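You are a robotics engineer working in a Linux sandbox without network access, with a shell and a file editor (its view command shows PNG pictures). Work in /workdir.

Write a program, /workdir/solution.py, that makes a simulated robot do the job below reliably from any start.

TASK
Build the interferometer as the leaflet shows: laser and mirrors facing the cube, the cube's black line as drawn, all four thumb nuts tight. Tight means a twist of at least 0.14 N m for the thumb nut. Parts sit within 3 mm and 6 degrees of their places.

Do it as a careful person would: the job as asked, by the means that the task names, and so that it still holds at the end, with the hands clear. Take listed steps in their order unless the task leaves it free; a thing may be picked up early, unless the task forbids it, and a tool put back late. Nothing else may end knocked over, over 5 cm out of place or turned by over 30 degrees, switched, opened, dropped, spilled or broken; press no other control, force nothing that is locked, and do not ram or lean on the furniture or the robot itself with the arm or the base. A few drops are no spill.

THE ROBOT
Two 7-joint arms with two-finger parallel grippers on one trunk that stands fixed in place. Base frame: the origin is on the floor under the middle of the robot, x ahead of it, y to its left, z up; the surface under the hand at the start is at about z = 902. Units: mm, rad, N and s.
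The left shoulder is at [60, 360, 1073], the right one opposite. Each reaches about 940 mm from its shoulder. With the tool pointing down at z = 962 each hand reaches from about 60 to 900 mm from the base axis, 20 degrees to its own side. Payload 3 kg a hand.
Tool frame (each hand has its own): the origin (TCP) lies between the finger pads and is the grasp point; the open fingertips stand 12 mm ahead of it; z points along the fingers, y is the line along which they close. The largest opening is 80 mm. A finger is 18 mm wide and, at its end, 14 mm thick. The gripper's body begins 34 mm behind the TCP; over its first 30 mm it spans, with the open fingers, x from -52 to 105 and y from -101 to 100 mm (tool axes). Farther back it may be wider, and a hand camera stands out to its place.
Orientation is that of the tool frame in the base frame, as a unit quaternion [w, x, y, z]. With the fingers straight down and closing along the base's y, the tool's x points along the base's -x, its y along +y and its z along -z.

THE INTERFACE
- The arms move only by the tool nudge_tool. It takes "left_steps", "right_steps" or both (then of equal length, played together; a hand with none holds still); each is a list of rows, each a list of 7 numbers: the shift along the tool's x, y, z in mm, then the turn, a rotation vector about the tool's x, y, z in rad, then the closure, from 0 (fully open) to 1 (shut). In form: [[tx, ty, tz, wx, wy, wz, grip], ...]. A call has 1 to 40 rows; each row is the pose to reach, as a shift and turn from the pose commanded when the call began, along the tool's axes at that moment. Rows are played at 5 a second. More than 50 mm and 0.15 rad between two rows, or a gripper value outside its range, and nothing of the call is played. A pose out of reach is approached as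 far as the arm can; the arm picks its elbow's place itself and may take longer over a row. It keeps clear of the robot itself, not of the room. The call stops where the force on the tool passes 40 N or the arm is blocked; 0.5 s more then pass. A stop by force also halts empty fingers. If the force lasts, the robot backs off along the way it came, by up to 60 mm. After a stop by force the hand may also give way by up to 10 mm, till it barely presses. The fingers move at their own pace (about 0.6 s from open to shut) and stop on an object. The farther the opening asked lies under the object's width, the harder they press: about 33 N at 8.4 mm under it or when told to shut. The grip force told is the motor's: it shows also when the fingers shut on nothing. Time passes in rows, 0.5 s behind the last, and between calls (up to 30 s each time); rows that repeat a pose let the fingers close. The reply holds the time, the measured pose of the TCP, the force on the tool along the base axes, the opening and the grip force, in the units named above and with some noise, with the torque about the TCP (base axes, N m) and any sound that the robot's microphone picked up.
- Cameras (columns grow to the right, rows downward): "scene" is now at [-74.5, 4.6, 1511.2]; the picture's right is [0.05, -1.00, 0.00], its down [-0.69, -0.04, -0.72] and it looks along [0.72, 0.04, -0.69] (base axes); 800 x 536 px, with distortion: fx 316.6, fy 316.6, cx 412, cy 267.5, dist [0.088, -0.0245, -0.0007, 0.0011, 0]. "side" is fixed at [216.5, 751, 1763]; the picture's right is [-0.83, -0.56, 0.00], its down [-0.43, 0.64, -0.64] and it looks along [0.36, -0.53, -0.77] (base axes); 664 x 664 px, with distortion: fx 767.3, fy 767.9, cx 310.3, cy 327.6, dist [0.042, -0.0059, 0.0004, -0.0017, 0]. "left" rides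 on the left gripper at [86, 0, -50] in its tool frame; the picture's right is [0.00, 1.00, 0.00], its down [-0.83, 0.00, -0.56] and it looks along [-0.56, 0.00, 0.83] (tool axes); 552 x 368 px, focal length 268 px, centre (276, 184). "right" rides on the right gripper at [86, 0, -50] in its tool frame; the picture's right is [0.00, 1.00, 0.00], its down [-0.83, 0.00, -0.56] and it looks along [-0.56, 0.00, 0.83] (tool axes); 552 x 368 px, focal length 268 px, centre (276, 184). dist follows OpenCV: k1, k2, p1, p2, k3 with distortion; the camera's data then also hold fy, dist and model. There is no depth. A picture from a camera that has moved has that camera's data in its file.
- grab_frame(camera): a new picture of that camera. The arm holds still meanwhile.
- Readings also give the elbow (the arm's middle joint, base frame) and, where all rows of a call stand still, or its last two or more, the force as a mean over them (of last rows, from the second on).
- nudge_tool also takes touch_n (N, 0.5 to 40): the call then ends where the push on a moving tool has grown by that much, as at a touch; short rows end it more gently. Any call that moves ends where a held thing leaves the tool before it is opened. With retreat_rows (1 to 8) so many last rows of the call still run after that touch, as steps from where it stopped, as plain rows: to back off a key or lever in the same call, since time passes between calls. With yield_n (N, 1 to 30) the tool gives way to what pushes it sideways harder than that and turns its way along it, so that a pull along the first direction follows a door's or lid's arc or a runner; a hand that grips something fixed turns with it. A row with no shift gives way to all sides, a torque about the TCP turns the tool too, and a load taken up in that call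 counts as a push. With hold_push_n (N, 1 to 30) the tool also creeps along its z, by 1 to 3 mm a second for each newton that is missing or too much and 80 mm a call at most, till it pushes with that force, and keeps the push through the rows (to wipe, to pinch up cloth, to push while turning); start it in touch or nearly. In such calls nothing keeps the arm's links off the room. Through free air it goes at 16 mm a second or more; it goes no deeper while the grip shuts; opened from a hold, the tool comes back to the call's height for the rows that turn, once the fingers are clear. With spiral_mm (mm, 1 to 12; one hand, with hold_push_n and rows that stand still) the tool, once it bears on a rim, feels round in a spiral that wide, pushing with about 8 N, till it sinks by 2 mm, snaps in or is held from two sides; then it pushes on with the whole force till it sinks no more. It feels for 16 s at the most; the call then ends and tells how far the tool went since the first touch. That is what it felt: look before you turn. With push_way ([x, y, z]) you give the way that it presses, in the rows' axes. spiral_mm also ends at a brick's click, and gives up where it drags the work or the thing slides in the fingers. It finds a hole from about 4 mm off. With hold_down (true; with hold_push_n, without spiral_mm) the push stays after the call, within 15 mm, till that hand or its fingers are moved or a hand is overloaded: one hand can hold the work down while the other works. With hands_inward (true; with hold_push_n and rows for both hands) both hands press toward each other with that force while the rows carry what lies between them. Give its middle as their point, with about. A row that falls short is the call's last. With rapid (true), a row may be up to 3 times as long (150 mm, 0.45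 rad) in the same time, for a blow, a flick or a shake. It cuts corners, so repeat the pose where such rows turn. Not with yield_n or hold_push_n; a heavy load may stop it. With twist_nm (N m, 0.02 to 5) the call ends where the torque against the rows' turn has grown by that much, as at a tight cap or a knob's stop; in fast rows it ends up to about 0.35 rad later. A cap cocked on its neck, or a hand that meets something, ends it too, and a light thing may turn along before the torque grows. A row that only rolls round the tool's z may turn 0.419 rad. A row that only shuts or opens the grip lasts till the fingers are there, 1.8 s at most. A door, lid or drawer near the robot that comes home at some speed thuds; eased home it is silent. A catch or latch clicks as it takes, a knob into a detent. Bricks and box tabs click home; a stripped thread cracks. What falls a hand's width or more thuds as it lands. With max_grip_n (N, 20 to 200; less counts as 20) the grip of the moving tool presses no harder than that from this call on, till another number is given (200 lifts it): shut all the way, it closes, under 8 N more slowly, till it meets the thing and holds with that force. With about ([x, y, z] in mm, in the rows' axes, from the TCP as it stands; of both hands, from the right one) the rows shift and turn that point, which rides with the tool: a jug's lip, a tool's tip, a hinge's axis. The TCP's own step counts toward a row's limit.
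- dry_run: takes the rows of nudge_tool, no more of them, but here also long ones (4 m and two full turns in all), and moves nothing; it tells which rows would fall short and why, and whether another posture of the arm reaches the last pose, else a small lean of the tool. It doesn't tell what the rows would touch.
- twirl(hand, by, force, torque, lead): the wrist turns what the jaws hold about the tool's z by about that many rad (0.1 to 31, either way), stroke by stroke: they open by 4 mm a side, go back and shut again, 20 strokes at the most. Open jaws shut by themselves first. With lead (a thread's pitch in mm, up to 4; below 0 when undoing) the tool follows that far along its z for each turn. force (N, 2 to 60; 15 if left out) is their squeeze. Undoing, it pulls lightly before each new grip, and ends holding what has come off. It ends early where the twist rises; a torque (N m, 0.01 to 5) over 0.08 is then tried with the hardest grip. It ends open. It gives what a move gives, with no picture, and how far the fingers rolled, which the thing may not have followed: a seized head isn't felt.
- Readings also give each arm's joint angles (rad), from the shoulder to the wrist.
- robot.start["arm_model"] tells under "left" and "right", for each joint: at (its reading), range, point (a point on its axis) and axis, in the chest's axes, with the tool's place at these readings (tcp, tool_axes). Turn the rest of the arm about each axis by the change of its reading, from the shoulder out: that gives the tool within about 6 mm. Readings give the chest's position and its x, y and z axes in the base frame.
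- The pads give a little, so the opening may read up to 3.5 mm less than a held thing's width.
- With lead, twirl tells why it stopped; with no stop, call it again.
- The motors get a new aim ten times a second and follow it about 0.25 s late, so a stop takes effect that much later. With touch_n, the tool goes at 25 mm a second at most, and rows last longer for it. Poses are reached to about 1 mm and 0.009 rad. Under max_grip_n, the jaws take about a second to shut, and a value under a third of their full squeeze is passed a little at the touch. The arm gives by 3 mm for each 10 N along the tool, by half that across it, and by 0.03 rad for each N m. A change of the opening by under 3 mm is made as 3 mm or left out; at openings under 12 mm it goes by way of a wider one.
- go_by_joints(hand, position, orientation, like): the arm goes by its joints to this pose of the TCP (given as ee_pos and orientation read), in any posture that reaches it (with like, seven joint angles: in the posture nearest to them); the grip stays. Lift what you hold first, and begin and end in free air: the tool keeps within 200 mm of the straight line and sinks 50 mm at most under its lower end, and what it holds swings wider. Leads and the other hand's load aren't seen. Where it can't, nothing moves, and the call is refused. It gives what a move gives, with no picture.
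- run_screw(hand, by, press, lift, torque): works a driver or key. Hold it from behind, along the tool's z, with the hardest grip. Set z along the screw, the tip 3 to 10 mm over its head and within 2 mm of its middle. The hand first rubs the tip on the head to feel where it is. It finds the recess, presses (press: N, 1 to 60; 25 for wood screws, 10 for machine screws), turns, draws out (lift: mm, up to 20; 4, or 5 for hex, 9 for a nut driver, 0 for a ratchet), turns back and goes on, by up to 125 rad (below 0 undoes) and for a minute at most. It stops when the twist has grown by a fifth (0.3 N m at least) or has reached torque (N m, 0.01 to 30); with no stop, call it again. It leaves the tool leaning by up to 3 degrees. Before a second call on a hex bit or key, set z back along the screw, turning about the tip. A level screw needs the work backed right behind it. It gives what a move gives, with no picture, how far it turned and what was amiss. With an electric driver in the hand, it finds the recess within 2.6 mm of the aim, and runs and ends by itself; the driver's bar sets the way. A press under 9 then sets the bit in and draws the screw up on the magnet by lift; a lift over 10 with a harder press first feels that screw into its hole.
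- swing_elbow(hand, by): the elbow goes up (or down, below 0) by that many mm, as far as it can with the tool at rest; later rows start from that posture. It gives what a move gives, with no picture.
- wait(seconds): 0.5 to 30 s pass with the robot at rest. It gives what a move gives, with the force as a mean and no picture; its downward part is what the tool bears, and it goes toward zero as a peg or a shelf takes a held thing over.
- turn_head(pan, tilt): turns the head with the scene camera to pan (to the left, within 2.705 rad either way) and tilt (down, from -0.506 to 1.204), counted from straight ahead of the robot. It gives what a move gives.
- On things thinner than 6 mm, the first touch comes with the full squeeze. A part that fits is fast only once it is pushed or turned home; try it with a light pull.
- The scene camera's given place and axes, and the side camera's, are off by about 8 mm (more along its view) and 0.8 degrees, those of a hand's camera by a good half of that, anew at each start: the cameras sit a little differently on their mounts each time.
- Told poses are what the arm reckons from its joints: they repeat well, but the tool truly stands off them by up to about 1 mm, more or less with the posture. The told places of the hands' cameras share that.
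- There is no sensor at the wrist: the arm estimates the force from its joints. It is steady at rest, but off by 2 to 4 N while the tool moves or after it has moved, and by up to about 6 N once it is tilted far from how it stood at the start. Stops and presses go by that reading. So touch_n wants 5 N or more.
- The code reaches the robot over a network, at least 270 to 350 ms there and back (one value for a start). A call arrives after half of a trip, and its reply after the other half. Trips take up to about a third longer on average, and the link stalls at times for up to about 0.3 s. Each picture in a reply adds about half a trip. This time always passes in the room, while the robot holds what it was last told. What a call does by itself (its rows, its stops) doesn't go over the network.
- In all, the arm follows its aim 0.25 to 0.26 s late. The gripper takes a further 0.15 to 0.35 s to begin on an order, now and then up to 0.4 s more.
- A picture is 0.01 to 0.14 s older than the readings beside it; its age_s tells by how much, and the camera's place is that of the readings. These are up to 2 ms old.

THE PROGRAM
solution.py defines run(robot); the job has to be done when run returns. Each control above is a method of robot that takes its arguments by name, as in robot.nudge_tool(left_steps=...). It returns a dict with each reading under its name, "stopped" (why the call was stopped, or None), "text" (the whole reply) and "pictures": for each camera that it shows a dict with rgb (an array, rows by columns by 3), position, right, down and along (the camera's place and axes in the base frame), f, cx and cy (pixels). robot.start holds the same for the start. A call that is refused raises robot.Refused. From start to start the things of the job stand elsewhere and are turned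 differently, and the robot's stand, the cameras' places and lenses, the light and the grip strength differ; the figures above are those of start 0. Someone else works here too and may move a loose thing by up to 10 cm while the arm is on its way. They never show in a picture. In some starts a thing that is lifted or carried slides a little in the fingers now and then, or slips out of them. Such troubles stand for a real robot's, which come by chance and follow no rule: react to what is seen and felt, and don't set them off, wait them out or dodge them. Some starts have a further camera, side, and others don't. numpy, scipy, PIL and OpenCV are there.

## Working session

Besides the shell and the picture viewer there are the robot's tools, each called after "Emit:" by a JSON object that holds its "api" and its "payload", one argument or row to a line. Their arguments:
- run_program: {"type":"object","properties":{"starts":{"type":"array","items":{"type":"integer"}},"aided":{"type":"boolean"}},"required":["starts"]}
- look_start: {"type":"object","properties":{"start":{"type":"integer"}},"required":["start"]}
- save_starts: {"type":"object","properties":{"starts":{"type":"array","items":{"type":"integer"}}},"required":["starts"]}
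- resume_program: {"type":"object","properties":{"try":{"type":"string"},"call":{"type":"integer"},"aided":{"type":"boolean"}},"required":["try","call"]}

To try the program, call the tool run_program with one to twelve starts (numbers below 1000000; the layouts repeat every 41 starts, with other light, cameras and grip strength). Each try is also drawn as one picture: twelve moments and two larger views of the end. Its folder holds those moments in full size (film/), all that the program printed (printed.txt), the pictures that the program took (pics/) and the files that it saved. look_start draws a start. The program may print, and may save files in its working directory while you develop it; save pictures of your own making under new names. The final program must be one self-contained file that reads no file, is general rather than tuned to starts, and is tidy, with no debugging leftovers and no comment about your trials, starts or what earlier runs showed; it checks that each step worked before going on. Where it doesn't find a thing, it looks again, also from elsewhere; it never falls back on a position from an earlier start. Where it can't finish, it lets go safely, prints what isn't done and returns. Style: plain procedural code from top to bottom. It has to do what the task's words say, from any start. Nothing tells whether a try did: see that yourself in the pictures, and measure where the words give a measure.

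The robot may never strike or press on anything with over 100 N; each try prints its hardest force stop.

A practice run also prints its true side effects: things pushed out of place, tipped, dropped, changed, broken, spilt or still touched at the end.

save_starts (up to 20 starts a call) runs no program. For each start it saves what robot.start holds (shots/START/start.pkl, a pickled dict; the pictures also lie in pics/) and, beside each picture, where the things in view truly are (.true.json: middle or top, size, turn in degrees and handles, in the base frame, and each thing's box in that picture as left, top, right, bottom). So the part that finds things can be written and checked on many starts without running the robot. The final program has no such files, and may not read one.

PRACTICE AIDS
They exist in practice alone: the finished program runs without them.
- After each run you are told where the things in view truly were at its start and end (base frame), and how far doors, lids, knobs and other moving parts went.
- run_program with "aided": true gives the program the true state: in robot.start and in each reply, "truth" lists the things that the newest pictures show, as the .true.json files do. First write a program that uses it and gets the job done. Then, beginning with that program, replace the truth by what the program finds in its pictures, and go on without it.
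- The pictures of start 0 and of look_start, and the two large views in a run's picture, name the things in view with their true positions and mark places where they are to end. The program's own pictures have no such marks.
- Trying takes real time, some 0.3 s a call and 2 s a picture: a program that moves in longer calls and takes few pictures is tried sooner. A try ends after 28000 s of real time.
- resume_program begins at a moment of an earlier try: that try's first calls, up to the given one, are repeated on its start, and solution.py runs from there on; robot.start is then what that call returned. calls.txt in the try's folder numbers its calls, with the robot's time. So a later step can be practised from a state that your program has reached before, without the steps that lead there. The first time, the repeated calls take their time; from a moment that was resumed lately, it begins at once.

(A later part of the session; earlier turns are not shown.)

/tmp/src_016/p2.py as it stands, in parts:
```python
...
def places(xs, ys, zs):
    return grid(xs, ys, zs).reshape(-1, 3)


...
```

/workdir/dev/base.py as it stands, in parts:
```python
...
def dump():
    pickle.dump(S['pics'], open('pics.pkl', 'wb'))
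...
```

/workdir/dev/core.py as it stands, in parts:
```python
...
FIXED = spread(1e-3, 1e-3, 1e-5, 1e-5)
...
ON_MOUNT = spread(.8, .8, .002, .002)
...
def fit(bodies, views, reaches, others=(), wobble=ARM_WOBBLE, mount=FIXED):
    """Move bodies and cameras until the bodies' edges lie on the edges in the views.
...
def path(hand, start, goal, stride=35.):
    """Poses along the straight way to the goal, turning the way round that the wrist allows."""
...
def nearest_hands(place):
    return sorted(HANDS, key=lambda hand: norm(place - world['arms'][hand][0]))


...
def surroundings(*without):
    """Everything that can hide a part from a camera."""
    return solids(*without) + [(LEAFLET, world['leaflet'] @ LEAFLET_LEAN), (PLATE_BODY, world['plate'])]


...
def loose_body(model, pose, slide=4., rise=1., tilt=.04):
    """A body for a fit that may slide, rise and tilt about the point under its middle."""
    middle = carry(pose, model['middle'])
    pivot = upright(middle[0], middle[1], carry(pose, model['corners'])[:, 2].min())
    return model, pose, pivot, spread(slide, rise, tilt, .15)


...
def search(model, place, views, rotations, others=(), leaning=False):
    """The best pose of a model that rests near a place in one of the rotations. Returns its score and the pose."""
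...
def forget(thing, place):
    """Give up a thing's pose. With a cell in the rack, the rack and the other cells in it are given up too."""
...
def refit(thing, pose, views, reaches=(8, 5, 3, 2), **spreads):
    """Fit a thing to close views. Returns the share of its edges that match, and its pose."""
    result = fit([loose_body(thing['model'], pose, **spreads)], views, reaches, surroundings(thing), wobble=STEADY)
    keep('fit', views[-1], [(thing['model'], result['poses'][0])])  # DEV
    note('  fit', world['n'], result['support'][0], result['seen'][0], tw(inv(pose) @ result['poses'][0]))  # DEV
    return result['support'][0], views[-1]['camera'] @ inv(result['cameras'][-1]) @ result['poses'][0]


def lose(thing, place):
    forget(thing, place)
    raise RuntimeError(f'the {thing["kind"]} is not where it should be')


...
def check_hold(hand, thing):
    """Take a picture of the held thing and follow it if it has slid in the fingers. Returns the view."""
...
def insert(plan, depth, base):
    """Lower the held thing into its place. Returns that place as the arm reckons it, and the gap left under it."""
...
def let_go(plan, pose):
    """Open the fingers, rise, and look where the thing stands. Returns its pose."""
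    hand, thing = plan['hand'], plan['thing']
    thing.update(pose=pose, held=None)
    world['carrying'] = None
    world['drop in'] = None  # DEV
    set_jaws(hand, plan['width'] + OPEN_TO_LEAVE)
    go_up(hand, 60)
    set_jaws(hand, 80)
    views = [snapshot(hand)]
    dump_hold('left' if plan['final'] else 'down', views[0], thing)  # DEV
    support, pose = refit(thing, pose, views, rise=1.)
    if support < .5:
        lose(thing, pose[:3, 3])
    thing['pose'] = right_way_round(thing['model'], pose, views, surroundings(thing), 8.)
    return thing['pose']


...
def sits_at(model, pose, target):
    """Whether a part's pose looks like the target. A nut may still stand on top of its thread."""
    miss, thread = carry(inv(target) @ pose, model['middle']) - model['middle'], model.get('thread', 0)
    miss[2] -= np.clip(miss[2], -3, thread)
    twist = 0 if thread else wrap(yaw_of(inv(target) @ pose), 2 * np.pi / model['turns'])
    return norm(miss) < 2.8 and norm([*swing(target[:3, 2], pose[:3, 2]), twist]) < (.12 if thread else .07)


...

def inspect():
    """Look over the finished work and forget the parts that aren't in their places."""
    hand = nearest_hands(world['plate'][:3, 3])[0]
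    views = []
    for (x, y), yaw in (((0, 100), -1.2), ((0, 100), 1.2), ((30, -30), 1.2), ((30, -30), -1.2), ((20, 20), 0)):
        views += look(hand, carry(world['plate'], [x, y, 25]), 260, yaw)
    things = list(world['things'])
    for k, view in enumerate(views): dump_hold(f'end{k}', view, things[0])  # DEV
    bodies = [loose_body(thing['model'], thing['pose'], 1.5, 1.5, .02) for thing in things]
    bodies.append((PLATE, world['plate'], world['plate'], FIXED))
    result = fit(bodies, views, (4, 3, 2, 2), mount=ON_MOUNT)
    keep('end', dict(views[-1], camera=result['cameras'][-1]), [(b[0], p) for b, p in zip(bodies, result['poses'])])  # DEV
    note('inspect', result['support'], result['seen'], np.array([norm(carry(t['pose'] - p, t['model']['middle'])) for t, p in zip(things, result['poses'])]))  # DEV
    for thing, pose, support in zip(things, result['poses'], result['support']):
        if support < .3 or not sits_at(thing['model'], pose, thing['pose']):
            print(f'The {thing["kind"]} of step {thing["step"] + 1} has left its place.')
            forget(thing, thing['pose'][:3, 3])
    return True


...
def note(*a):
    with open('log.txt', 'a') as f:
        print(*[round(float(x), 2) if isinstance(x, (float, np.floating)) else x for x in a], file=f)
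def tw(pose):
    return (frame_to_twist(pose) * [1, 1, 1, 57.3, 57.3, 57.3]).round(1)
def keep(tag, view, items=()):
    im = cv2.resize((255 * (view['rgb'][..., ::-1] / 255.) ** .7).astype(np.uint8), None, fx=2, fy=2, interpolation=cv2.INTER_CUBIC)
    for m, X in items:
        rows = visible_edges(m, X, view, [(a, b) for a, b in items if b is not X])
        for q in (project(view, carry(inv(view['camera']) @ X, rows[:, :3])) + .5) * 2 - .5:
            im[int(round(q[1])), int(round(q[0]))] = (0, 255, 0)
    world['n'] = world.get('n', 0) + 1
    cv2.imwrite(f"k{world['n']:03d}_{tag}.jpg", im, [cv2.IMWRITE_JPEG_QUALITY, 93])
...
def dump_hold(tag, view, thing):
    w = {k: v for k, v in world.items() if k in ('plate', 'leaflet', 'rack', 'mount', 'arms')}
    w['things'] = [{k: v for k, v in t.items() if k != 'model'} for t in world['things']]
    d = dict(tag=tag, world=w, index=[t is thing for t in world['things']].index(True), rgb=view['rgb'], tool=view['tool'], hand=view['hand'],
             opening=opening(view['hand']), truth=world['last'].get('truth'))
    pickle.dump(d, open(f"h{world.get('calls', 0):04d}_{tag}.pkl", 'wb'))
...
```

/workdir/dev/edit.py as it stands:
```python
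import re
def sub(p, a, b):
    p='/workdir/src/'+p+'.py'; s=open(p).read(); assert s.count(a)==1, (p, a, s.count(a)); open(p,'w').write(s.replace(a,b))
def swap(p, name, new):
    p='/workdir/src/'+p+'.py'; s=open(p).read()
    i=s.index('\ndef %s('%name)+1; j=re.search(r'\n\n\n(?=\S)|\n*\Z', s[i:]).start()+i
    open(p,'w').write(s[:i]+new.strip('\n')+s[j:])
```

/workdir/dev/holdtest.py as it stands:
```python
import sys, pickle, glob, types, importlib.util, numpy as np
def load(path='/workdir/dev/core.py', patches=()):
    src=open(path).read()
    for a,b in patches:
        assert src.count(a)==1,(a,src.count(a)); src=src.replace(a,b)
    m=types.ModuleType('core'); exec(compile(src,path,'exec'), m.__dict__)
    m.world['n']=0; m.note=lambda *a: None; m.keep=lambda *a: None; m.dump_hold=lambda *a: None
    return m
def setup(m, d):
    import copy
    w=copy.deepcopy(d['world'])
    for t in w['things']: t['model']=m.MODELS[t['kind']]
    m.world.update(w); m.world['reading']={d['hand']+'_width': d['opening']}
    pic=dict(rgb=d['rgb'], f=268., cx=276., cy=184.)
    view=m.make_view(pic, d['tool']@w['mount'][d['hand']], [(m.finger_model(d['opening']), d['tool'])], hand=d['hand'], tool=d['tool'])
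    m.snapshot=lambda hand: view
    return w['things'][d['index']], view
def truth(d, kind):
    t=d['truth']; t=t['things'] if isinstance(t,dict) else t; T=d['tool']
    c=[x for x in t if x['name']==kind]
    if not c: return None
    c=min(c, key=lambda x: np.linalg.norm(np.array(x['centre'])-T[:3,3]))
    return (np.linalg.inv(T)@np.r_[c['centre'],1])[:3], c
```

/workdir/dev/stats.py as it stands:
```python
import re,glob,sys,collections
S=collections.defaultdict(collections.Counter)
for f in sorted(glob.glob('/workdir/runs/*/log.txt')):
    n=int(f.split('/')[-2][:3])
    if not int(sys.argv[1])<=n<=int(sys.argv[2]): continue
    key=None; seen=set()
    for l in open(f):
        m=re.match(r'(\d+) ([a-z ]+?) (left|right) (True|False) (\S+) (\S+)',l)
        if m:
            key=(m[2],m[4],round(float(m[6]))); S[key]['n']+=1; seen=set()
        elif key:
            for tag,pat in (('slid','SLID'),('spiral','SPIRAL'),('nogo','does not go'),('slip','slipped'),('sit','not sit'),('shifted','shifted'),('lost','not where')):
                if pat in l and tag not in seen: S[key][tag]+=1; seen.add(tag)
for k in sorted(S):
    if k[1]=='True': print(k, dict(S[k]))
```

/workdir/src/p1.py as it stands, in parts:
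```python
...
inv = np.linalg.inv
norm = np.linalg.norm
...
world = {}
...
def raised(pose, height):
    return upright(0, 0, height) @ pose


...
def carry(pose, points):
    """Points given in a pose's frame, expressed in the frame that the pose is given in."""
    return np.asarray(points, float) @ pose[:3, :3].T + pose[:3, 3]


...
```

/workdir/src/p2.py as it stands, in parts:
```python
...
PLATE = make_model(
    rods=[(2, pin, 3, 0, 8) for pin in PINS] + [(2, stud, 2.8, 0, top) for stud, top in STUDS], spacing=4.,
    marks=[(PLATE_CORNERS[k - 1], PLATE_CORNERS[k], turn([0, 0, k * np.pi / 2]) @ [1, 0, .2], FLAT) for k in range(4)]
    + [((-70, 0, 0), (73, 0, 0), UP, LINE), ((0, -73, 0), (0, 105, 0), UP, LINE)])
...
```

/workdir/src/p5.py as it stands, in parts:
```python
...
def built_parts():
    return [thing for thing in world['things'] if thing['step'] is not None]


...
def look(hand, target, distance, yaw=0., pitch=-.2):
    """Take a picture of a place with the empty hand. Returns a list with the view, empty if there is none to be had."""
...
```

```bash
cd /workdir; python3 dev/stats.py 36 36; cat > /tmp/w/t3.py <<'P'
import sys; sys.path.insert(0,'/workdir/dev')
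from holdtest import *
import collections
np.set_printoptions(precision=1, suppress=True, linewidth=200)
m=load()
E=collections.defaultdict(list)
for run in sorted(glob.glob('/workdir/runs/036_*')):
    for f in sorted(glob.glob(run+'/h*_take.pkl')+glob.glob(run+'/h*_check.pkl')):
        d=pickle.load(open(f,'rb')); thing,view=setup(m,d); H=thing['held'].copy()
        tr=truth(d,thing['kind'])
        if d['tag']=='take' or tr is None: continue
        try: m.check_hold(d['hand'],thing)
        except RuntimeError as e: print(e)
        mid=thing['model']['middle']; e=m.carry(thing['held'],mid)-tr[0]; e0=m.carry(H,mid)-tr[0]
        tilt=np.degrees(np.arccos((d['tool']@thing['held'])[2,2]))
        key=(thing['kind'],round(d['opening']/2)*2); E[key].append(np.r_[e,tilt-tr[1]['tilt'],thing['support']])
        if np.linalg.norm(e)>2.2 or np.linalg.norm(e0)>2.2 or abs(tilt-tr[1]['tilt'])>2.5: print(f[14:], key, 'prior err',e0,'new err',e, 'tilt %.0f/%d'%(tilt,tr[1]['tilt']), round(thing['support'],2))
for k in sorted(E):
    a=np.array(E[k]); print(k,len(a),'mean',a.mean(0),'sd',a.std(0), 'min sup %.2f'%a[:,4].min())
P
cd /tmp/w && time python3 t3.py
```

```text
('cell mount', 'True', 18) {'n': 3}
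('cell mount', 'True', 40) {'n': 1, 'spiral': 1}
('cell mount', 'True', 48) {'n': 21, 'slid': 1, 'spiral': 1, 'lost': 1}
('clamp bridge', 'True', 18) {'n': 1}
('clamp bridge', 'True', 62) {'n': 11, 'spiral': 1}
('laser head', 'True', 28) {'n': 12, 'slid': 1}
('laser riser', 'True', 59) {'n': 12}
('lens cell', 'True', 40) {'n': 13, 'spiral': 6, 'nogo': 1, 'slid': 3}
('lens holder', 'True', 48) {'n': 13, 'slip': 1}
('mirror cell', 'True', 9) {'n': 12, 'spiral': 1}
('mirror cell', 'True', 40) {'n': 14, 'slid': 3, 'spiral': 5, 'slip': 2}
('prism table', 'True', 33) {'n': 13, 'slip': 1}
('splitter cube', 'True', 25) {'n': 12, 'slid': 2}
('thumb nut', 'True', 22) {'n': 54, 'spiral': 9, 'lost': 1, 'slid': 7, 'slip': 5}
('viewing screen', 'True', 4) {'n': 12, 'lost': 1}
('viewing screen', 'True', 52) {'n': 1}
036_start59/h0061_check.pkl ('cell mount', 48) prior err [-2.47  0.87  0.57] new err [-2.34  0.79  0.43] tilt 0/1 0.76
036_start59/h0063_check.pkl ('cell mount', 48) prior err [-2.24  0.39  0.69] new err [-2.05  0.3   0.58] tilt 0/1 0.74
036_start59/h0083_check.pkl ('cell mount', 40) prior err [-1.97  0.23  0.6 ] new err [-2.36  0.27  0.6 ] tilt 1/2 0.73
036_start59/h0085_check.pkl ('cell mount', 40) prior err [-1.99  0.94  0.09] new err [-2.09  0.95  0.16] tilt 0/1 0.73
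036_start59/h0169_check.pkl ('mirror cell', 40) prior err [-2.42  0.1   0.3 ] new err [-2.17  0.53  0.34] tilt 1/2 0.85
036_start59/h0171_check.pkl ('mirror cell', 40) prior err [-2.58  0.04  0.88] new err [-2.99  0.05  1.27] tilt 1/1 0.75
036_start59/h0446_check.pkl ('lens cell', 40) prior err [ 0.74 -0.17  0.38] new err [ 1.23 -0.33  0.64] tilt 1/4 0.51
036_start59/h0448_check.pkl ('lens cell', 40) prior err [ 1.47 -0.61  0.01] new err [ 1.71 -0.74 -0.05] tilt 1/5 0.46
036_start59/h0463_check.pkl ('lens cell', 40) prior err [ 2.14 -0.23 -0.08] new err [ 2.14 -0.44 -0.14] tilt 0/6 0.48
036_start59/h0465_check.pkl ('lens cell', 40) prior err [ 1.96 -0.64  0.37] new err [ 2.31 -0.76  0.29] tilt 1/6 0.46
036_start59/h0477_check.pkl ('lens cell', 40) prior err [ 1.94 -0.34  0.09] new err [ 1.93 -0.4   0.04] tilt 0/6 0.5
036_start59/h0479_check.pkl ('lens cell', 40) prior err [ 2.44 -0.66  0.21] new err [ 2.68 -0.76  0.15] tilt 1/6 0.5
036_start59/h0508_check.pkl ('lens cell', 40) prior err [-1.23  0.38  0.56] new err [-2.65  0.4   1.69] tilt 1/0 0.62
036_start59/h0510_check.pkl ('lens cell', 40) prior err [-2.88 -0.23  0.6 ] new err [-2.58 -0.19  0.47] tilt 0/1 0.67
036_start64/h0077_check.pkl ('cell mount', 48) prior err [-1.91  0.54  2.8 ] new err [-2.2   0.56  1.53] tilt 0/0 0.67
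036_start64/h0079_check.pkl ('cell mount', 48) prior err [-2.49  0.86  1.01] new err [-2.38  0.85  0.98] tilt 0/1 0.72
036_start64/h0102_check.pkl ('cell mount', 18) prior err [-1.56  0.08  1.03] new err [-2.23  0.2   1.37] tilt 1/0 0.58
036_start64/h0152_check.pkl ('thumb nut', 22) prior err [-0.39  0.59 -0.03] new err [-0.21  0.59 -0.02] tilt 1/5 0.46
036_start64/h0154_check.pkl ('thumb nut', 22) prior err [-0.29  0.46  0.84] new err [-0.15  0.5   0.8 ] tilt 0/4 0.61
036_start64/h0174_check.pkl ('mirror cell', 40) prior err [-2.45 -0.43  1.3 ] new err [-2.86  0.02  1.62] tilt 1/1 0.82
036_start64/h0176_check.pkl ('mirror cell', 40) prior err [-2.2   0.62  1.6 ] new err [-2.23  0.67  1.65] tilt 0/1 0.67
036_start64/h0465_check.pkl ('lens cell', 40) prior err [-2.27 -0.41  1.55] new err [-2.39  0.02  1.58] tilt 0/1 0.38
036_start64/h0467_check.pkl ('lens cell', 40) prior err [-2.01  0.68  1.89] new err [-2.    0.72  1.61] tilt 0/1 0.35
036_start70/h0120_check.pkl ('cell mount', 18) prior err [-1.71 -1.08  1.28] new err [-1.82 -1.09  1.28] tilt 0/0 0.68
036_start70/h0185_check.pkl ('mirror cell', 40) prior err [-2.74  0.08  1.02] new err [-2.64  0.9   1.3 ] tilt 1/1 0.93
036_start70/h0187_check.pkl ('mirror cell', 40) prior err [-2.6   0.71  0.77] new err [-2.69  0.76  1.29] tilt 1/1 0.75
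036_start70/h0365_check.pkl ('clamp bridge', 62) prior err [-2.19  0.2   1.01] new err [-2.16  0.17  1.05] tilt 0/1 0.83
036_start70/h0413_check.pkl ('thumb nut', 22) prior err [-1.04 -0.   -0.76] new err [-1.2  -0.04 -0.66] tilt 0/3 0.66
036_start70/h0479_check.pkl ('thumb nut', 20) prior err [-0.91 -0.67 -0.12] new err [-0.77 -0.68  0.09] tilt 0/3 0.55
036_start70/h0505_check.pkl ('lens holder', 48) prior err [-2.18 -0.13  0.37] new err [-2.2  -0.05  0.47] tilt 0/1 0.63
036_start70/h0507_check.pkl ('lens holder', 48) prior err [-2.05  1.21  1.68] new err [-2.04  1.19  1.71] tilt 0/1 0.64
036_start70/h0529_check.pkl ('lens cell', 40) prior err [-0.7  -0.68  0.47] new err [-0.45 -0.31  0.44] tilt 1/4 0.39
036_start70/h0531_check.pkl ('lens cell', 40) prior err [-0.3   0.26  1.  ] new err [-0.67  0.41  1.  ] tilt 1/5 0.36
036_start83/h0063_check.pkl ('cell mount', 48) prior err [-2.09  0.51  0.07] new err [-2.14  0.44  0.36] tilt 1/0 0.8
036_start83/h0138_check.pkl ('thumb nut', 22) prior err [-0.72  0.55  0.72] new err [-0.64  0.67  0.73] tilt 0/3 0.6
036_start83/h0169_check.pkl ('mirror cell', 40) prior err [-2.74 -0.11  1.92] new err [-2.34  0.01  1.85] tilt 2/1 0.97
036_start83/h0171_check.pkl ('mirror cell', 40) prior err [-2.39 -0.06  0.29] new err [-2.51 -0.05  0.41] tilt 0/1 0.92
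036_start83/h0367_check.pkl ('thumb nut', 20) prior err [-2.17  0.23  0.69] new err [-2.42  0.28  0.74] tilt 0/3 0.53
036_start83/h0369_check.pkl ('thumb nut', 20) prior err [-1.79  0.43  1.07] new err [-2.    0.47  1.19] tilt 0/3 0.45
036_start83/h0392_check.pkl ('thumb nut', 22) prior err [-1.41  0.41  0.87] new err [-1.66  0.46  0.69] tilt 0/3 0.53
036_start83/h0418_check.pkl ('lens holder', 48) prior err [-2.3   0.5   1.08] new err [-2.16  0.55  0.98] tilt 0/2 0.7
036_start83/h0442_check.pkl ('lens cell', 40) prior err [-2.45  0.13  1.55] new err [-2.29  0.7   1.56] tilt 1/1 0.42
036_start84/h0135_check.pkl ('thumb nut', 20) prior err [-1.34 -0.02  2.36] new err [-1.39  0.01  2.48] tilt 0/2 0.71
036_start84/h0330_check.pkl ('thumb nut', 22) prior err [-1.39 -0.02  1.59] new err [-1.59 -0.02  1.76] tilt 0/2 0.69
036_start84/h0446_check.pkl ('thumb nut', 20) prior err [-0.42  0.54  2.25] new err [-0.55  0.58  2.36] tilt 0/3 0.72
036_start84/h0448_check.pkl ('thumb nut', 20) prior err [-0.26  0.89  1.52] new err [-0.22  1.03  1.58] tilt 0/3 0.67
036_start84/h0465_check.pkl ('lens holder', 48) prior err [-1.37  0.15  1.66] new err [-1.54  0.13  1.78] tilt 0/0 0.84
036_start84/h0467_check.pkl ('lens holder', 48) prior err [-1.43 -0.18  2.08] new err [-1.36 -0.18  2.18] tilt 0/0 0.76
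036_start84/h0497_check.pkl ('lens cell', 40) prior err [-0.46 -0.06  2.08] new err [-0.84 -0.22  2.04] tilt 1/4 0.47
036_start84/h0499_check.pkl ('lens cell', 40) prior err [-0.19 -0.32  1.22] new err [-0.92 -0.28  1.28] tilt 1/4 0.46
036_start84/h0523_check.pkl ('viewing screen', 4) prior err [-1.3  -0.15  2.91] new err [-1.38 -0.14  2.9 ] tilt 1/0 0.81
036_start84/h0525_check.pkl ('viewing screen', 4) prior err [-1.7  -0.06  3.4 ] new err [-1.74 -0.08  3.44] tilt 1/1 0.82
036_start85/h0163_check.pkl ('thumb nut', 22) prior err [ 0.27 -0.84  0.93] new err [-2.24 -0.87  2.38] tilt 1/2 0.76
036_start85/h0165_check.pkl ('thumb nut', 22) prior err [-2.25 -0.57  2.6 ] new err [-2.16 -0.63  2.51] tilt 0/2 0.77
036_start85/h0226_check.pkl ('mirror cell', 40) prior err [-1.89 -1.13  0.25] new err [-1.89 -1.13  0.31] tilt 0/0 0.8
036_start85/h0516_check.pkl ('thumb nut', 22) prior err [-1.06 -1.03  1.57] new err [-1.21 -1.03  1.64] tilt 0/2 0.69
036_start85/h0577_check.pkl ('lens cell', 40) prior err [-1.64  0.18 -0.01] new err [-2.75  0.48  0.04] tilt 2/3 0.64
036_start85/h0579_check.pkl ('lens cell', 40) prior err [-2.81 -0.06  0.61] new err [-2.71 -0.03  0.64] tilt 0/1 0.68
036_start85/h0615_check.pkl ('viewing screen', 4) prior err [-1.89  0.03  1.62] new err [-1.91  0.02  1.66] tilt 0/0 0.94
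036_start85/h0617_check.pkl ('viewing screen', 4) prior err [-1.82 -0.1   2.16] new err [-1.82 -0.1   2.16] tilt 0/0 0.94
036_start86/h0108_check.pkl ('thumb nut', 22) prior err [ 0.15 -0.53  0.58] new err [-0.04 -0.55  0.6 ] tilt 0/3 0.59
036_start86/h0110_check.pkl ('thumb nut', 22) prior err [-0.38 -0.53 -0.31] new err [-0.43 -0.64 -0.23] tilt 0/3 0.67
036_start86/h0156_check.pkl ('mirror cell', 40) prior err [-2.2   0.71  0.65] new err [-1.89  0.83  0.52] tilt 1/1 0.99
036_start86/h0432_check.pkl ('lens cell', 40) prior err [0.28 0.26 0.72] new err [-1.81  0.69  1.23] tilt 3/4 0.59
036_start87/h0068_check.pkl ('cell mount', 48) prior err [-1.76  0.47  1.32] new err [-1.99  0.58  1.47] tilt 1/2 0.61
036_start87/h0070_check.pkl ('cell mount', 48) prior err [-1.39 -0.12  2.04] new err [-1.39 -0.1   2.41] tilt 2/1 0.76
036_start87/h0091_check.pkl ('cell mount', 48) prior err [-1.05 -0.28  2.02] new err [-1.   -0.25  1.94] tilt 1/0 0.64
036_start87/h0163_check.pkl ('mirror cell', 40) prior err [-2.44 -0.09  2.17] new err [-2.49 -0.08  2.15] tilt 0/0 0.98
036_start87/h0165_check.pkl ('mirror cell', 40) prior err [-2.61 -0.07  2.67] new err [-2.69 -0.07  2.75] tilt 0/1 0.83
036_start87/h0192_check.pkl ('mirror cell', 8) prior err [-0.76  1.22  2.05] new err [-0.77  1.24  2.05] tilt 0/2 0.65
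036_start87/h0194_check.pkl ('mirror cell', 8) prior err [-1.78  0.63  2.25] new err [-1.71  0.67  2.22] tilt 0/2 0.72
036_start87/h0357_check.pkl ('thumb nut', 22) prior err [-0.09 -0.83  1.43] new err [-3.74 -0.67  3.63] tilt 6/3 0.68
036_start87/h0359_check.pkl ('thumb nut', 22) prior err [-3.48 -0.32  3.02] new err [-3.41 -0.26  3.13] tilt 0/4 0.61
036_start87/h0467_check.pkl ('lens holder', 48) prior err [-1.74  0.52  1.99] new err [-1.95  0.52  2.13] tilt 1/0 0.72
036_start87/h0469_check.pkl ('lens holder', 48) prior err [-1.91  0.17  2.  ] new err [-1.98  0.17  2.02] tilt 1/0 0.72
036_start87/h0497_check.pkl ('lens cell', 40) prior err [-1.23 -0.29  2.77] new err [-2.07 -0.14  2.75] tilt 1/3 0.39
036_start87/h0499_check.pkl ('lens cell', 40) prior err [-2.22 -0.4   2.75] new err [-2.49 -0.29  2.8 ] tilt 0/1 0.44
036_start88/h0064_check.pkl ('cell mount', 48) prior err [-2.03 -0.35  0.21] new err [-2.28 -0.25  0.65] tilt 0/0 0.75
036_start88/h0155_check.pkl ('thumb nut', 22) prior err [-0.76 -0.47  0.59] new err [-0.84 -0.46  0.63] tilt 0/3 0.74
036_start88/h0546_check.pkl ('lens holder', 48) prior err [-2.21 -0.41  1.93] new err [-2.31 -0.42  1.83] tilt 1/0 0.71
036_start88/h0548_check.pkl ('lens holder', 48) prior err [-1.79 -0.5   1.99] new err [-1.79 -0.5   1.96] tilt 0/1 0.71
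036_start88/h0568_check.pkl ('lens cell', 40) prior err [1.49 0.09 1.94] new err [ 1.61 -0.1   2.  ] tilt 0/5 0.3
036_start88/h0570_check.pkl ('lens cell', 40) prior err [ 1.65 -0.1   1.7 ] new err [1.6  0.06 1.8 ] tilt 0/5 0.37
036_start88/h0595_check.pkl ('viewing screen', 4) prior err [-1.63  0.21  1.35] new err [-1.83  0.25  1.52] tilt 0/1 0.68
036_start88/h0597_check.pkl ('viewing screen', 4) prior err [-2.03  0.31  1.83] new err [-2.11  0.32  1.99] tilt 0/1 0.67
036_start89/h0062_check.pkl ('cell mount', 48) prior err [-3.15 -0.23  0.01] new err [-3.31 -0.21  0.05] tilt 1/1 0.81
036_start89/h0064_check.pkl ('cell mount', 48) prior err [-3.46 -0.77  0.42] new err [-3.41 -0.76  0.59] tilt 0/1 0.8
036_start89/h0124_check.pkl ('thumb nut', 20) prior err [-2.37  0.06  0.02] new err [-2.18  0.07 -0.26] tilt 1/1 0.82
036_start89/h0439_check.pkl ('lens holder', 48) prior err [-1.64  0.37  1.86] new err [-1.65  0.4   1.81] tilt 1/1 0.69
036_start90/h0063_check.pkl ('cell mount', 48) prior err [-0.95  0.07  2.1 ] new err [-1.01  0.09  2.1 ] tilt 0/0 0.66
036_start90/h0107_check.pkl ('thumb nut', 22) prior err [-0.69  0.47  1.62] new err [-1.98  0.5   1.91] tilt 5/2 0.72
036_start90/h0109_check.pkl ('thumb nut', 22) prior err [-1.95  0.34  2.3 ] new err [-1.67  0.39  2.27] tilt 0/2 0.69
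036_start90/h0126_check.pkl ('thumb nut', 20) prior err [-1.82  0.24  1.86] new err [-1.84  0.29  1.91] tilt 0/2 0.66
036_start90/h0128_check.pkl ('thumb nut', 20) prior err [-1.39  0.55  2.09] new err [-1.25  0.53  2.07] tilt 0/2 0.67
036_start90/h0149_check.pkl ('mirror cell', 40) prior err [-3.64 -0.53  1.9 ] new err [-2.88 -0.31  1.76] tilt 1/0 0.99
036_start90/h0151_check.pkl ('mirror cell', 40) prior err [-3.13 -0.05  1.6 ] new err [-3.07 -0.03  1.55] tilt 0/1 0.85
036_start90/h0175_check.pkl ('mirror cell', 8) prior err [-1.14 -0.97  2.47] new err [-0.89 -0.94  2.59] tilt 0/0 0.69
036_start90/h0177_check.pkl ('mirror cell', 8) prior err [-1.18  0.58  2.3 ] new err [-1.11  0.58  2.33] tilt 0/0 0.6
036_start90/h0257_check.pkl ('prism table', 32) prior err [-1.35  0.71  1.53] new err [-1.27  0.74  1.66] tilt 0/1 0.76
036_start90/h0281_check.pkl ('splitter cube', 24) prior err [-0.06 -0.14  2.18] new err [-0.48 -0.16  2.19] tilt 1/0 0.77
036_start90/h0444_check.pkl ('thumb nut', 22) prior err [-0.8   0.07  2.16] new err [-0.78  0.21  2.17] tilt 1/3 0.54
036_start90/h0446_check.pkl ('thumb nut', 22) prior err [-0.4   0.06  2.04] new err [-2.09  0.13  2.48] tilt 4/3 0.71
036_start90/h0530_check.pkl ('lens holder', 48) prior err [-1.66  0.12  1.48] new err [-1.65  0.11  1.36] tilt 1/1 0.75
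036_start90/h0556_check.pkl ('lens cell', 40) prior err [-2.53  0.37  3.42] new err [-2.66  0.35  3.24] tilt 0/0 0.49
036_start90/h0558_check.pkl ('lens cell', 40) prior err [-2.57  0.63  2.54] new err [-2.67  0.65  1.97] tilt 0/0 0.47
036_start91/h0061_check.pkl ('cell mount', 48) prior err [-1.9   0.27  0.91] new err [-1.98  0.26  1.05] tilt 0/0 0.71
036_start91/h0107_check.pkl ('thumb nut', 22) prior err [-1.37  0.85 -0.11] new err [-2.42  1.21  0.1 ] tilt 4/2 0.66
036_start91/h0109_check.pkl ('thumb nut', 22) prior err [-2.61  0.3   0.88] new err [-2.43  0.33  0.79] tilt 0/3 0.68
036_start91/h0128_check.pkl ('thumb nut', 20) prior err [-1.78  1.01  0.13] new err [-1.91  1.22  0.11] tilt 0/3 0.69
036_start91/h0130_check.pkl ('thumb nut', 20) prior err [-1.71  1.32  0.21] new err [-1.73  1.34  0.24] tilt 0/3 0.68
036_start91/h0152_check.pkl ('mirror cell', 40) prior err [-3.14 -0.16  0.14] new err [-2.5  -0.08 -0.09] tilt 2/2 1.03
036_start91/h0154_check.pkl ('mirror cell', 40) prior err [-2.9   0.31  0.49] new err [-2.88  0.33  0.58] tilt 1/0 0.9
036_start91/h0177_check.pkl ('mirror cell', 8) prior err [-0.45  0.44  1.44] new err [-0.05  0.68  1.52] tilt 0/3 0.68
036_start91/h0328_check.pkl ('thumb nut', 20) prior err [-1.05  0.21 -2.36] new err [-3.8   0.5   1.21] tilt 3/0 0.82
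036_start91/h0330_check.pkl ('thumb nut', 20) prior err [-3.41  0.79  0.85] new err [-3.38  0.88  0.81] tilt 0/3 0.73
036_start91/h0410_check.pkl ('lens cell', 40) prior err [-2.52  0.84  0.56] new err [-2.8   1.19  0.55] tilt 0/1 0.52
036_start91/h0412_check.pkl ('lens cell', 40) prior err [-2.61  1.03  0.94] new err [-2.77  1.18  1.01] tilt 0/1 0.5
('cell mount', 18) 6 mean [-1.53 -0.15  1.01 -0.02  0.65] sd [0.64 0.81 0.3  0.44 0.05] min sup 0.58
('cell mount', 40) 2 mean [-2.22  0.61  0.38 -1.04  0.73] sd [0.13 0.34 0.22 0.19 0.  ] min sup 0.73
('cell mount', 48) 40 mean [-1.1   0.15  0.77 -0.07  0.73] sd [0.94 0.5  0.73 0.54 0.07] min sup 0.57
('clamp bridge', 18) 2 mean [ 0.51  0.65 -1.31  0.68  0.87] sd [0.25 0.46 0.02 0.26 0.01] min sup 0.86
('clamp bridge', 62) 22 mean [-0.76  0.02  0.32 -0.04  0.85] sd [0.72 0.27 0.73 0.47 0.05] min sup 0.71
('laser head', 28) 24 mean [-0.4  -0.05 -0.18 -0.16  0.8 ] sd [0.68 0.51 0.61 0.6  0.06] min sup 0.69
('laser riser', 58) 18 mean [-0.52 -0.16  0.2   0.15  0.83] sd [0.44 0.5  0.57 0.2  0.04] min sup 0.74
('laser riser', 60) 6 mean [-0.05  0.1   0.14  0.29  0.83] sd [0.58 0.29 1.   0.1  0.01] min sup 0.81
('lens cell', 40) 30 mean [-0.91  0.04  1.1  -2.03  0.49] sd [1.84 0.55 0.89 2.03 0.09] min sup 0.30
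('lens holder', 48) 24 mean [-1.47  0.11  1.08 -0.18  0.77] sd [0.56 0.42 0.71 0.68 0.09] min sup 0.62
('mirror cell', 8) 24 mean [-0.54  0.43  0.59 -0.6   0.78] sd [0.55 0.62 1.06 0.93 0.11] min sup 0.60
('mirror cell', 40) 24 mean [-2.1   0.09  1.04 -0.21  0.86] sd [0.71 0.61 0.73 0.56 0.09] min sup 0.67
('prism table', 32) 24 mean [-0.42 -0.08  0.47 -0.19  0.86] sd [0.68 0.69 0.72 0.47 0.05] min sup 0.73
('splitter cube', 24) 24 mean [-0.64 -0.08  0.03  0.04  0.87] sd [0.58 0.58 0.79 0.67 0.08] min sup 0.74
('thumb nut', 20) 32 mean [-1.21  0.45  0.75 -1.52  0.65] sd [0.91 0.52 0.88 1.15 0.11] min sup 0.45
('thumb nut', 22) 64 mean [-0.94 -0.02  0.76 -1.45  0.66] sd [0.85 0.62 0.9  1.26 0.09] min sup 0.42
('viewing screen', 4) 22 mean [-1.18  0.05  0.96 -0.25  0.83] sd [0.53 0.33 0.98 0.7  0.14] min sup 0.56
('viewing screen', 52) 2 mean [-0.17 -0.08 -0.1  -1.72  0.92] sd [0.46 0.28 0.04 0.53 0.02] min sup 0.90
real	0m26.539s
user	0m25.945s
sys	0m0.540s
```

```bash
cat > /tmp/w/t4.py <<'P'
import sys; sys.path.insert(0,'/workdir/dev')
from holdtest import *
import collections
np.set_printoptions(precision=2, suppress=True, linewidth=200)
m=load()
E=collections.defaultdict(list)
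for f in sorted(glob.glob('/workdir/runs/036_*/h*_left.pkl')):
    d=pickle.load(open(f,'rb')); thing,view=setup(m,d); P=thing['pose'].copy(); model=thing['model']
    row=[]
    for dz in (0,3.5,5,7,10,13,20):
        Q=m.raised(P,-dz)
        s,pose=m.refit(thing,Q,[view],rise=1.)
        ok = s>=.5 and m.sits_at(model,pose,m.raised(Q,-model.get('thread',0)))
        row.append((ok,s))
    E[thing['kind'],round(d['world']['things'][d['index']].get('w',0))].append(row)
for k in sorted(E):
    a=np.array(E[k],float); print(k[0].ljust(15),len(a),'accepted',a[...,0].mean(0),'support',a[...,1].mean(0),'min0 %.2f'%a[:,0,1].min())
P
cd /tmp/w && time python3 t4.py
```

```text
cell mount      24 accepted [1.   0.83 0.71 0.75 0.38 0.33 0.08] support [0.74 0.74 0.59 0.54 0.47 0.48 0.44] min0 0.56
clamp bridge    12 accepted [1.   0.58 0.58 0.83 0.83 0.08 0.  ] support [0.89 0.83 0.61 0.56 0.55 0.45 0.42] min0 0.79
laser head      12 accepted [1.   0.92 0.42 0.25 0.08 0.   0.  ] support [0.87 0.74 0.66 0.48 0.4  0.38 0.41] min0 0.73
laser riser     12 accepted [1.   0.33 0.5  0.25 0.17 0.   0.  ] support [0.82 0.81 0.57 0.48 0.42 0.33 0.27] min0 0.73
lens cell       12 accepted [1.   0.75 0.5  0.33 0.42 0.17 0.08] support [0.67 0.66 0.55 0.47 0.5  0.47 0.41] min0 0.55
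lens holder     12 accepted [1.   0.83 0.58 0.5  0.33 0.08 0.08] support [0.8  0.79 0.7  0.52 0.47 0.42 0.42] min0 0.71
mirror cell     24 accepted [1.   1.   0.46 0.38 0.38 0.29 0.38] support [0.85 0.84 0.79 0.63 0.52 0.47 0.49] min0 0.61
prism table     12 accepted [1.   1.   1.   1.   0.67 0.67 0.67] support [0.82 0.82 0.75 0.66 0.58 0.55 0.53] min0 0.67
splitter cube   12 accepted [1.   0.75 0.   0.33 0.   0.   0.  ] support [0.92 0.87 0.65 0.49 0.39 0.35 0.37] min0 0.79
thumb nut       48 accepted [1.   0.88 0.46 0.12 0.33 0.21 0.12] support [0.73 0.67 0.58 0.45 0.47 0.45 0.43] min0 0.57
viewing screen  12 accepted [1.   1.   1.   0.75 0.92 0.33 0.25] support [0.85 0.84 0.79 0.73 0.65 0.65 0.59] min0 0.63
real	0m26.548s
user	0m26.423s
sys	0m0.259s
```

```bash
cat > /tmp/w/t5.py <<'P'
import sys; sys.path.insert(0,'/workdir/dev')
from holdtest import *
import collections
np.set_printoptions(precision=2, suppress=True, linewidth=200)
m=load()
E=collections.defaultdict(list)
HS=np.arange(-24,25,4)
for f in sorted(glob.glob('/workdir/runs/036_*/h*_left.pkl')):
    d=pickle.load(open(f,'rb')); thing,view=setup(m,d); P=thing['pose'].copy(); model=thing['model']
    row=[]
    for dz in HS:
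        s,pose=m.refit(thing,m.raised(P,dz),[view],rise=1.)
        row.append((s,*(m.carry(pose,model['middle'])-m.carry(P,model['middle']))))
    E[thing['kind']].append(row)
pickle.dump(dict(E),open('left.pkl','wb'))
for k in sorted(E):
    a=np.array(E[k],float); s0=a[:,6,0]
    up=np.where(a[:,7:,3]>2.5,a[:,7:,0],0).max(1)
    print(k.ljust(15),len(a),'margin over higher: min %.2f mean %.2f'%((s0-up).min(),(s0-up).mean()), 'margin over -4,-8,-12,-16 min',(s0[:,None]-a[:,5:1:-1,0]).min(0),'mean',(s0[:,None]-a[:,5:1:-1,0]).mean(0))
P
cd /tmp/w && time python3 t5.py
```

```text
cell mount      24 margin over higher: min 0.11 mean 0.26 margin over -4,-8,-12,-16 min [-0.03  0.12  0.14  0.18] mean [0.03 0.23 0.25 0.29]
clamp bridge    12 margin over higher: min 0.06 mean 0.39 margin over -4,-8,-12,-16 min [0.01 0.26 0.31 0.29] mean [0.12 0.33 0.38 0.4 ]
laser head      12 margin over higher: min 0.05 mean 0.29 margin over -4,-8,-12,-16 min [0.   0.22 0.29 0.3 ] mean [0.17 0.45 0.47 0.48]
laser riser     12 margin over higher: min 0.30 mean 0.39 margin over -4,-8,-12,-16 min [-0.01  0.24  0.33  0.45] mean [0.07 0.35 0.47 0.55]
lens cell       12 margin over higher: min -0.03 mean 0.11 margin over -4,-8,-12,-16 min [-0.08  0.07  0.05  0.09] mean [0.02 0.2  0.18 0.24]
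lens holder     12 margin over higher: min 0.27 mean 0.35 margin over -4,-8,-12,-16 min [-0.01  0.21  0.28  0.29] mean [0.04 0.29 0.38 0.35]
mirror cell     24 margin over higher: min 0.04 mean 0.23 margin over -4,-8,-12,-16 min [-0.26 -0.09  0.17  0.11] mean [0.01 0.31 0.37 0.41]
prism table     12 margin over higher: min 0.18 mean 0.30 margin over -4,-8,-12,-16 min [-0.07  0.07  0.19  0.15] mean [0.01 0.2  0.26 0.25]
splitter cube   12 margin over higher: min 0.10 mean 0.27 margin over -4,-8,-12,-16 min [0.01 0.31 0.42 0.43] mean [0.09 0.45 0.56 0.57]
thumb nut       48 margin over higher: min -0.14 mean 0.09 margin over -4,-8,-12,-16 min [-0.14  0.12  0.08  0.08] mean [0.09 0.29 0.27 0.28]
viewing screen  12 margin over higher: min 0.03 mean 0.25 margin over -4,-8,-12,-16 min [-0.04  0.03  0.05  0.04] mean [0.02 0.14 0.23 0.22]
real	0m48.890s
user	0m48.762s
sys	0m0.279s
```

```bash
cat > /tmp/w/t6.py <<'P'
import sys; sys.path.insert(0,'/workdir/dev')
from holdtest import *
import collections
np.set_printoptions(precision=2, suppress=True, linewidth=200)
m=load()
E=collections.defaultdict(list)
HS=np.arange(-16,17,4)
for run in sorted(glob.glob('/workdir/runs/036_*')):
    views=[]
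    for f in sorted(glob.glob(run+'/h*_end?.pkl')):
        d=pickle.load(open(f,'rb')); views.append(setup(m,d)[1])
    things=m.world['things']
    bodies=[m.loose_body(t['model'],t['pose'],1.5,1.5,.02) for t in things]+[(m.PLATE,m.world['plate'],m.world['plate'],m.FIXED)]
    r=m.fit(bodies,views,(4,3,2,2),mount=m.ON_MOUNT)
    al=[dict(v,camera=c) for v,c in zip(views,r['cameras'])]
    for t in things:
        row=[]; P=t['pose']; model=t['model']
        for dz in HS:
            q=m.fit([m.loose_body(model,m.raised(P,dz),1.5,1.5,.02)],al,(4,3,2),m.surroundings(t),m.FIXED)
            row.append((q['support'][0],*(m.carry(q['poses'][0],model['middle'])-m.carry(P,model['middle'])),q['seen'][0]))
        E[t['kind']].append(row)
pickle.dump(dict(E),open('end.pkl','wb'))
for k in sorted(E):
    a=np.array(E[k],float); s0=a[:,4,0]
    up=np.where(a[:,5:,3]>2.5,a[:,5:,0],0).max(1)
    print(k.ljust(15),len(a),'s0 min %.2f seen %d dz %.1f±%.1f'%(s0.min(),a[:,4,4].min(),a[:,4,3].mean(),a[:,4,3].std()),'over higher: min %.2f mean %.2f'%((s0-up).min(),(s0-up).mean()), 'over -4,-8,-12,-16 min',(s0[:,None]-a[:,3::-1,0]).min(0),'mean',(s0[:,None]-a[:,3::-1,0]).mean(0))
P
cd /tmp/w && time python3 t6.py
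```

```text
cell mount      24 s0 min 0.64 seen 714 dz -1.3±0.6 over higher: min 0.15 mean 0.23 over -4,-8,-12,-16 min [-0.04 -0.01  0.15  0.16] mean [-0.01  0.11  0.24  0.25]
clamp bridge    12 s0 min 0.66 seen 384 dz -0.7±0.4 over higher: min 0.20 mean 0.24 over -4,-8,-12,-16 min [-0.04  0.21  0.2   0.22] mean [0.01 0.27 0.28 0.33]
laser head      12 s0 min 0.72 seen 488 dz -1.0±0.6 over higher: min 0.21 mean 0.36 over -4,-8,-12,-16 min [-0.02  0.01  0.32  0.38] mean [0.   0.29 0.4  0.44]
laser riser     12 s0 min 0.72 seen 452 dz -1.1±0.6 over higher: min 0.20 mean 0.29 over -4,-8,-12,-16 min [-0.02  0.08  0.27  0.28] mean [0.   0.17 0.32 0.35]
lens cell       12 s0 min 0.61 seen 569 dz -1.3±0.4 over higher: min 0.18 mean 0.25 over -4,-8,-12,-16 min [-0.03  0.13  0.22  0.16] mean [-0.    0.22  0.26  0.28]
lens holder     12 s0 min 0.72 seen 604 dz -1.2±0.4 over higher: min 0.23 mean 0.28 over -4,-8,-12,-16 min [-0.01  0.    0.18  0.2 ] mean [0.01 0.08 0.27 0.3 ]
mirror cell     24 s0 min 0.63 seen 467 dz -1.7±0.5 over higher: min 0.23 mean 0.37 over -4,-8,-12,-16 min [-0.06 -0.02  0.15  0.2 ] mean [0.01 0.23 0.35 0.33]
prism table     12 s0 min 0.63 seen 788 dz -0.7±0.3 over higher: min 0.19 mean 0.30 over -4,-8,-12,-16 min [-0.03  0.02  0.2   0.19] mean [-0.    0.13  0.25  0.3 ]
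splitter cube   12 s0 min 0.89 seen 480 dz -0.4±0.2 over higher: min 0.22 mean 0.41 over -4,-8,-12,-16 min [-0.01 -0.    0.38  0.36] mean [-0.    0.09  0.46  0.46]
thumb nut       48 s0 min 0.65 seen 315 dz -1.2±0.6 over higher: min 0.21 mean 0.37 over -4,-8,-12,-16 min [-0.05 -0.06  0.13  0.07] mean [0.04 0.24 0.29 0.3 ]
viewing screen  12 s0 min 0.67 seen 1080 dz -1.2±0.6 over higher: min 0.20 mean 0.31 over -4,-8,-12,-16 min [-0.02 -0.01  0.13  0.13] mean [0.   0.15 0.23 0.29]
real	1m32.659s
user	1m32.760s
sys	0m0.076s
```

```bash
cd /workdir && cat > /tmp/e.py <<'P'
import sys; sys.path.insert(0,'/workdir/dev')
from edit import *
sub('p8', '''def lose(thing, place):''', '''def refit_placed(thing, pose, views):
    """Fit a thing where it was put, and at the heights at which it may be stuck over that. Returns the best fit."""
    support, found = refit(thing, pose, views)
    fits = [refit(thing, raised(pose, height), views, rise=2., tilt=.1) for height in range(5, 26, 5)]
    stuck = max(fits, key=lambda item: item[0])
    return stuck if stuck[0] > support + (.2 if 'thread' in thing['model'] else .1) else (support, found)


def lose(thing, place):''')
sub('p8', "    support, pose = refit(thing, pose, views, rise=1.)\n    if support < .5:", "    support, pose = refit_placed(thing, pose, views)\n    if support < .5:")
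swap('p8', 'inspect', '''
def inspect():
    """Look over the finished work and forget the parts that aren't in their places."""
    hand = nearest_hands(world['plate'][:3, 3])[0]
    views = []
    for (x, y), yaw in (((0, 100), -1.2), ((0, 100), 1.2), ((30, -30), 1.2), ((30, -30), -1.2), ((20, 20), 0)):
        views += look(hand, carry(world['plate'], [x, y, 25]), 260, yaw)
    for k, view in enumerate(views): dump_hold(f'end{k}', view, world['things'][0])  # DEV
    bodies = [loose_body(thing['model'], thing['pose'], 1.5, 1.5, .02) for thing in built_parts()]
    result = fit(bodies + [(PLATE, world['plate'], world['plate'], FIXED)], views, (4, 3, 2, 2), mount=ON_MOUNT)
    views = [dict(view, camera=camera) for view, camera in zip(views, result['cameras'])]
    for thing in built_parts():
        support, pose = refit_placed(thing, thing['pose'], views)
        note('inspect', thing['step'], support, tw(inv(thing['pose']) @ pose))  # DEV
        if support < .35 or not sits_at(thing['model'], pose, thing['pose']):
            print(f'The {thing["kind"]} of step {thing["step"] + 1} has left its place.')
            forget(thing, thing['pose'][:3, 3])
    return True
''')
sub('p8', "    keep('fit', views[-1], [(thing['model'], result['poses'][0])])  # DEV\n", "    if spreads.get('tilt') != .1: keep('fit', views[-1], [(thing['model'], result['poses'][0])])  # DEV\n")
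P
python3 /tmp/e.py; dev/build.sh; grep -n "def built_parts" -A4 src/p5.py; grep -h "^inspect" runs/02[4-9]*/log.txt runs/03[0-4]*/log.txt | python3 -c "
import sys,re,numpy as np
a=np.array([[float(x) for x in re.search(r'\[(.*?)\]',l)[1].split()][:16] for l in sys.stdin]); print(len(a), np.sort(a.ravel())[:20], a.mean())"
cat > /tmp/w/t7.py <<'P'
import sys; sys.path.insert(0,'/workdir/dev')
from holdtest import *
import collections
np.set_printoptions(precision=2, suppress=True, linewidth=200)
m=load()
E=collections.defaultdict(list)
if sys.argv[1]=='left':
  for f in sorted(glob.glob('/workdir/runs/036_*/h*_left.pkl')):
    d=pickle.load(open(f,'rb')); thing,view=setup(m,d); P=thing['pose'].copy(); model=thing['model']
    row=[]
    for dz in (0,5,8,13):
        Q=m.raised(P,-dz)
        s,pose=m.refit_placed(thing,Q,[view])
        row.append((s>=.5 and m.sits_at(model,pose,m.raised(Q,-model.get('thread',0))),s))
    if not row[0][0]: print('false alarm', f)
    E[thing['kind']].append(row)
else:
  for run in sorted(glob.glob('/workdir/runs/036_*'))[:8]:
    views=[]
    for f in sorted(glob.glob(run+'/h*_end?.pkl')):
        d=pickle.load(open(f,'rb')); views.append(setup(m,d)[1])
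    things=m.world['things']
    bodies=[m.loose_body(t['model'],t['pose'],1.5,1.5,.02) for t in things]+[(m.PLATE,m.world['plate'],m.world['plate'],m.FIXED)]
    r=m.fit(bodies,views,(4,3,2,2),mount=m.ON_MOUNT)
    al=[dict(v,camera=c) for v,c in zip(views,r['cameras'])]
    for t in things:
        row=[]; P=t['pose']; model=t['model']
        for dz in (0,5,13):
            Q=m.raised(P,-dz)
            s,pose=m.refit_placed(t,Q,al)
            row.append((s>=.35 and m.sits_at(model,pose,Q),s))
            if dz==0 and np.linalg.norm(m.tw(m.inv(Q)@pose)[:2])>1.8: print(run, t['kind'], m.tw(m.inv(Q)@pose))
        if not row[0][0]: print('false alarm', run, t['kind'])
        E[t['kind']].append(row)
for k in sorted(E):
    a=np.array(E[k],float); print(k.ljust(15),len(a),'accepted',a[...,0].mean(0),'support',a[...,1].mean(0),'min0 %.2f'%a[:,0,1].min())
P
cd /tmp/w; (time python3 t7.py left > l.txt 2>&1) 2>&1 | grep real & (time python3 t7.py end > e.txt 2>&1) 2>&1 | grep real; wait; cat l.txt e.txt
```

```text
39:def built_parts():
40-    return [thing for thing in world['things'] if thing['step'] is not None]
41-
42-
43-def solids(*without):
55 [0.55 0.56 0.57 0.6  0.61 0.61 0.62 0.64 0.65 0.65 0.65 0.65 0.66 0.66
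 0.66 0.66 0.66 0.67 0.67 0.67] 0.8454999999999999
real	1m15.958s
real	3m14.924s
cell mount      24 accepted [1.   0.17 0.   0.  ] support [0.74 0.74 0.75 0.75] min0 0.56
clamp bridge    12 accepted [1.   0.08 0.   0.  ] support [0.89 0.87 0.89 0.89] min0 0.79
laser head      12 accepted [1.   0.17 0.   0.  ] support [0.87 0.86 0.88 0.88] min0 0.73
laser riser     12 accepted [1. 0. 0. 0.] support [0.82 0.82 0.82 0.82] min0 0.73
lens cell       12 accepted [1.   0.25 0.   0.  ] support [0.67 0.65 0.69 0.69] min0 0.55
lens holder     12 accepted [1.   0.25 0.   0.  ] support [0.8  0.79 0.81 0.81] min0 0.71
mirror cell     24 accepted [1.   0.21 0.   0.  ] support [0.85 0.88 0.89 0.89] min0 0.61
prism table     12 accepted [1.   0.58 0.17 0.  ] support [0.82 0.81 0.82 0.84] min0 0.67
splitter cube   12 accepted [1. 0. 0. 0.] support [0.92 0.92 0.92 0.92] min0 0.79
thumb nut       48 accepted [1.   0.25 0.02 0.  ] support [0.73 0.71 0.76 0.75] min0 0.57
viewing screen  12 accepted [1.   0.83 0.17 0.  ] support [0.85 0.83 0.86 0.86] min0 0.63
/workdir/runs/036_start59 mirror cell [-0.4 -2.1 -1.7 -1.2 -0.6  0.5]
/workdir/runs/036_start59 clamp bridge [-2.7  1.  -1.5 -0.1  1.8 -0.2]
/workdir/runs/036_start64 mirror cell [ 1.6 -1.6 -1.7 -0.2 -0.4  0.6]
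/workdir/runs/036_start70 laser riser [-1.6  1.2 -0.2  0.5  1.6 -0. ]
/workdir/runs/036_start70 laser head [-0.3  1.8 -1.   0.8  0.   0.3]
/workdir/runs/036_start83 clamp bridge [-2.  -0.2 -1.   0.8  2.6 -0.1]
/workdir/runs/036_start84 lens cell [-0.2  2.1 -1.   2.1  1.3  0.6]
cell mount      16 accepted [1.   0.62 0.  ] support [0.83 0.83 0.84] min0 0.72
clamp bridge    8 accepted [1.   0.25 0.  ] support [0.82 0.8  0.83] min0 0.73
laser head      8 accepted [1. 0. 0.] support [0.84 0.83 0.84] min0 0.72
laser riser     8 accepted [1.   0.88 0.  ] support [0.81 0.8  0.81] min0 0.75
lens cell       8 accepted [1.   0.25 0.  ] support [0.72 0.71 0.74] min0 0.62
lens holder     8 accepted [1.  0.5 0. ] support [0.86 0.85 0.87] min0 0.76
mirror cell     16 accepted [1.   0.56 0.  ] support [0.8  0.79 0.81] min0 0.69
prism table     8 accepted [1.   0.62 0.  ] support [0.77 0.76 0.77] min0 0.65
splitter cube   8 accepted [1. 0. 0.] support [0.94 0.92 0.94] min0 0.90
thumb nut       32 accepted [1.   1.   0.06] support [0.8  0.75 0.8 ] min0 0.65
viewing screen  8 accepted [1.   0.5  0.12] support [0.81 0.82 0.81] min0 0.68
```

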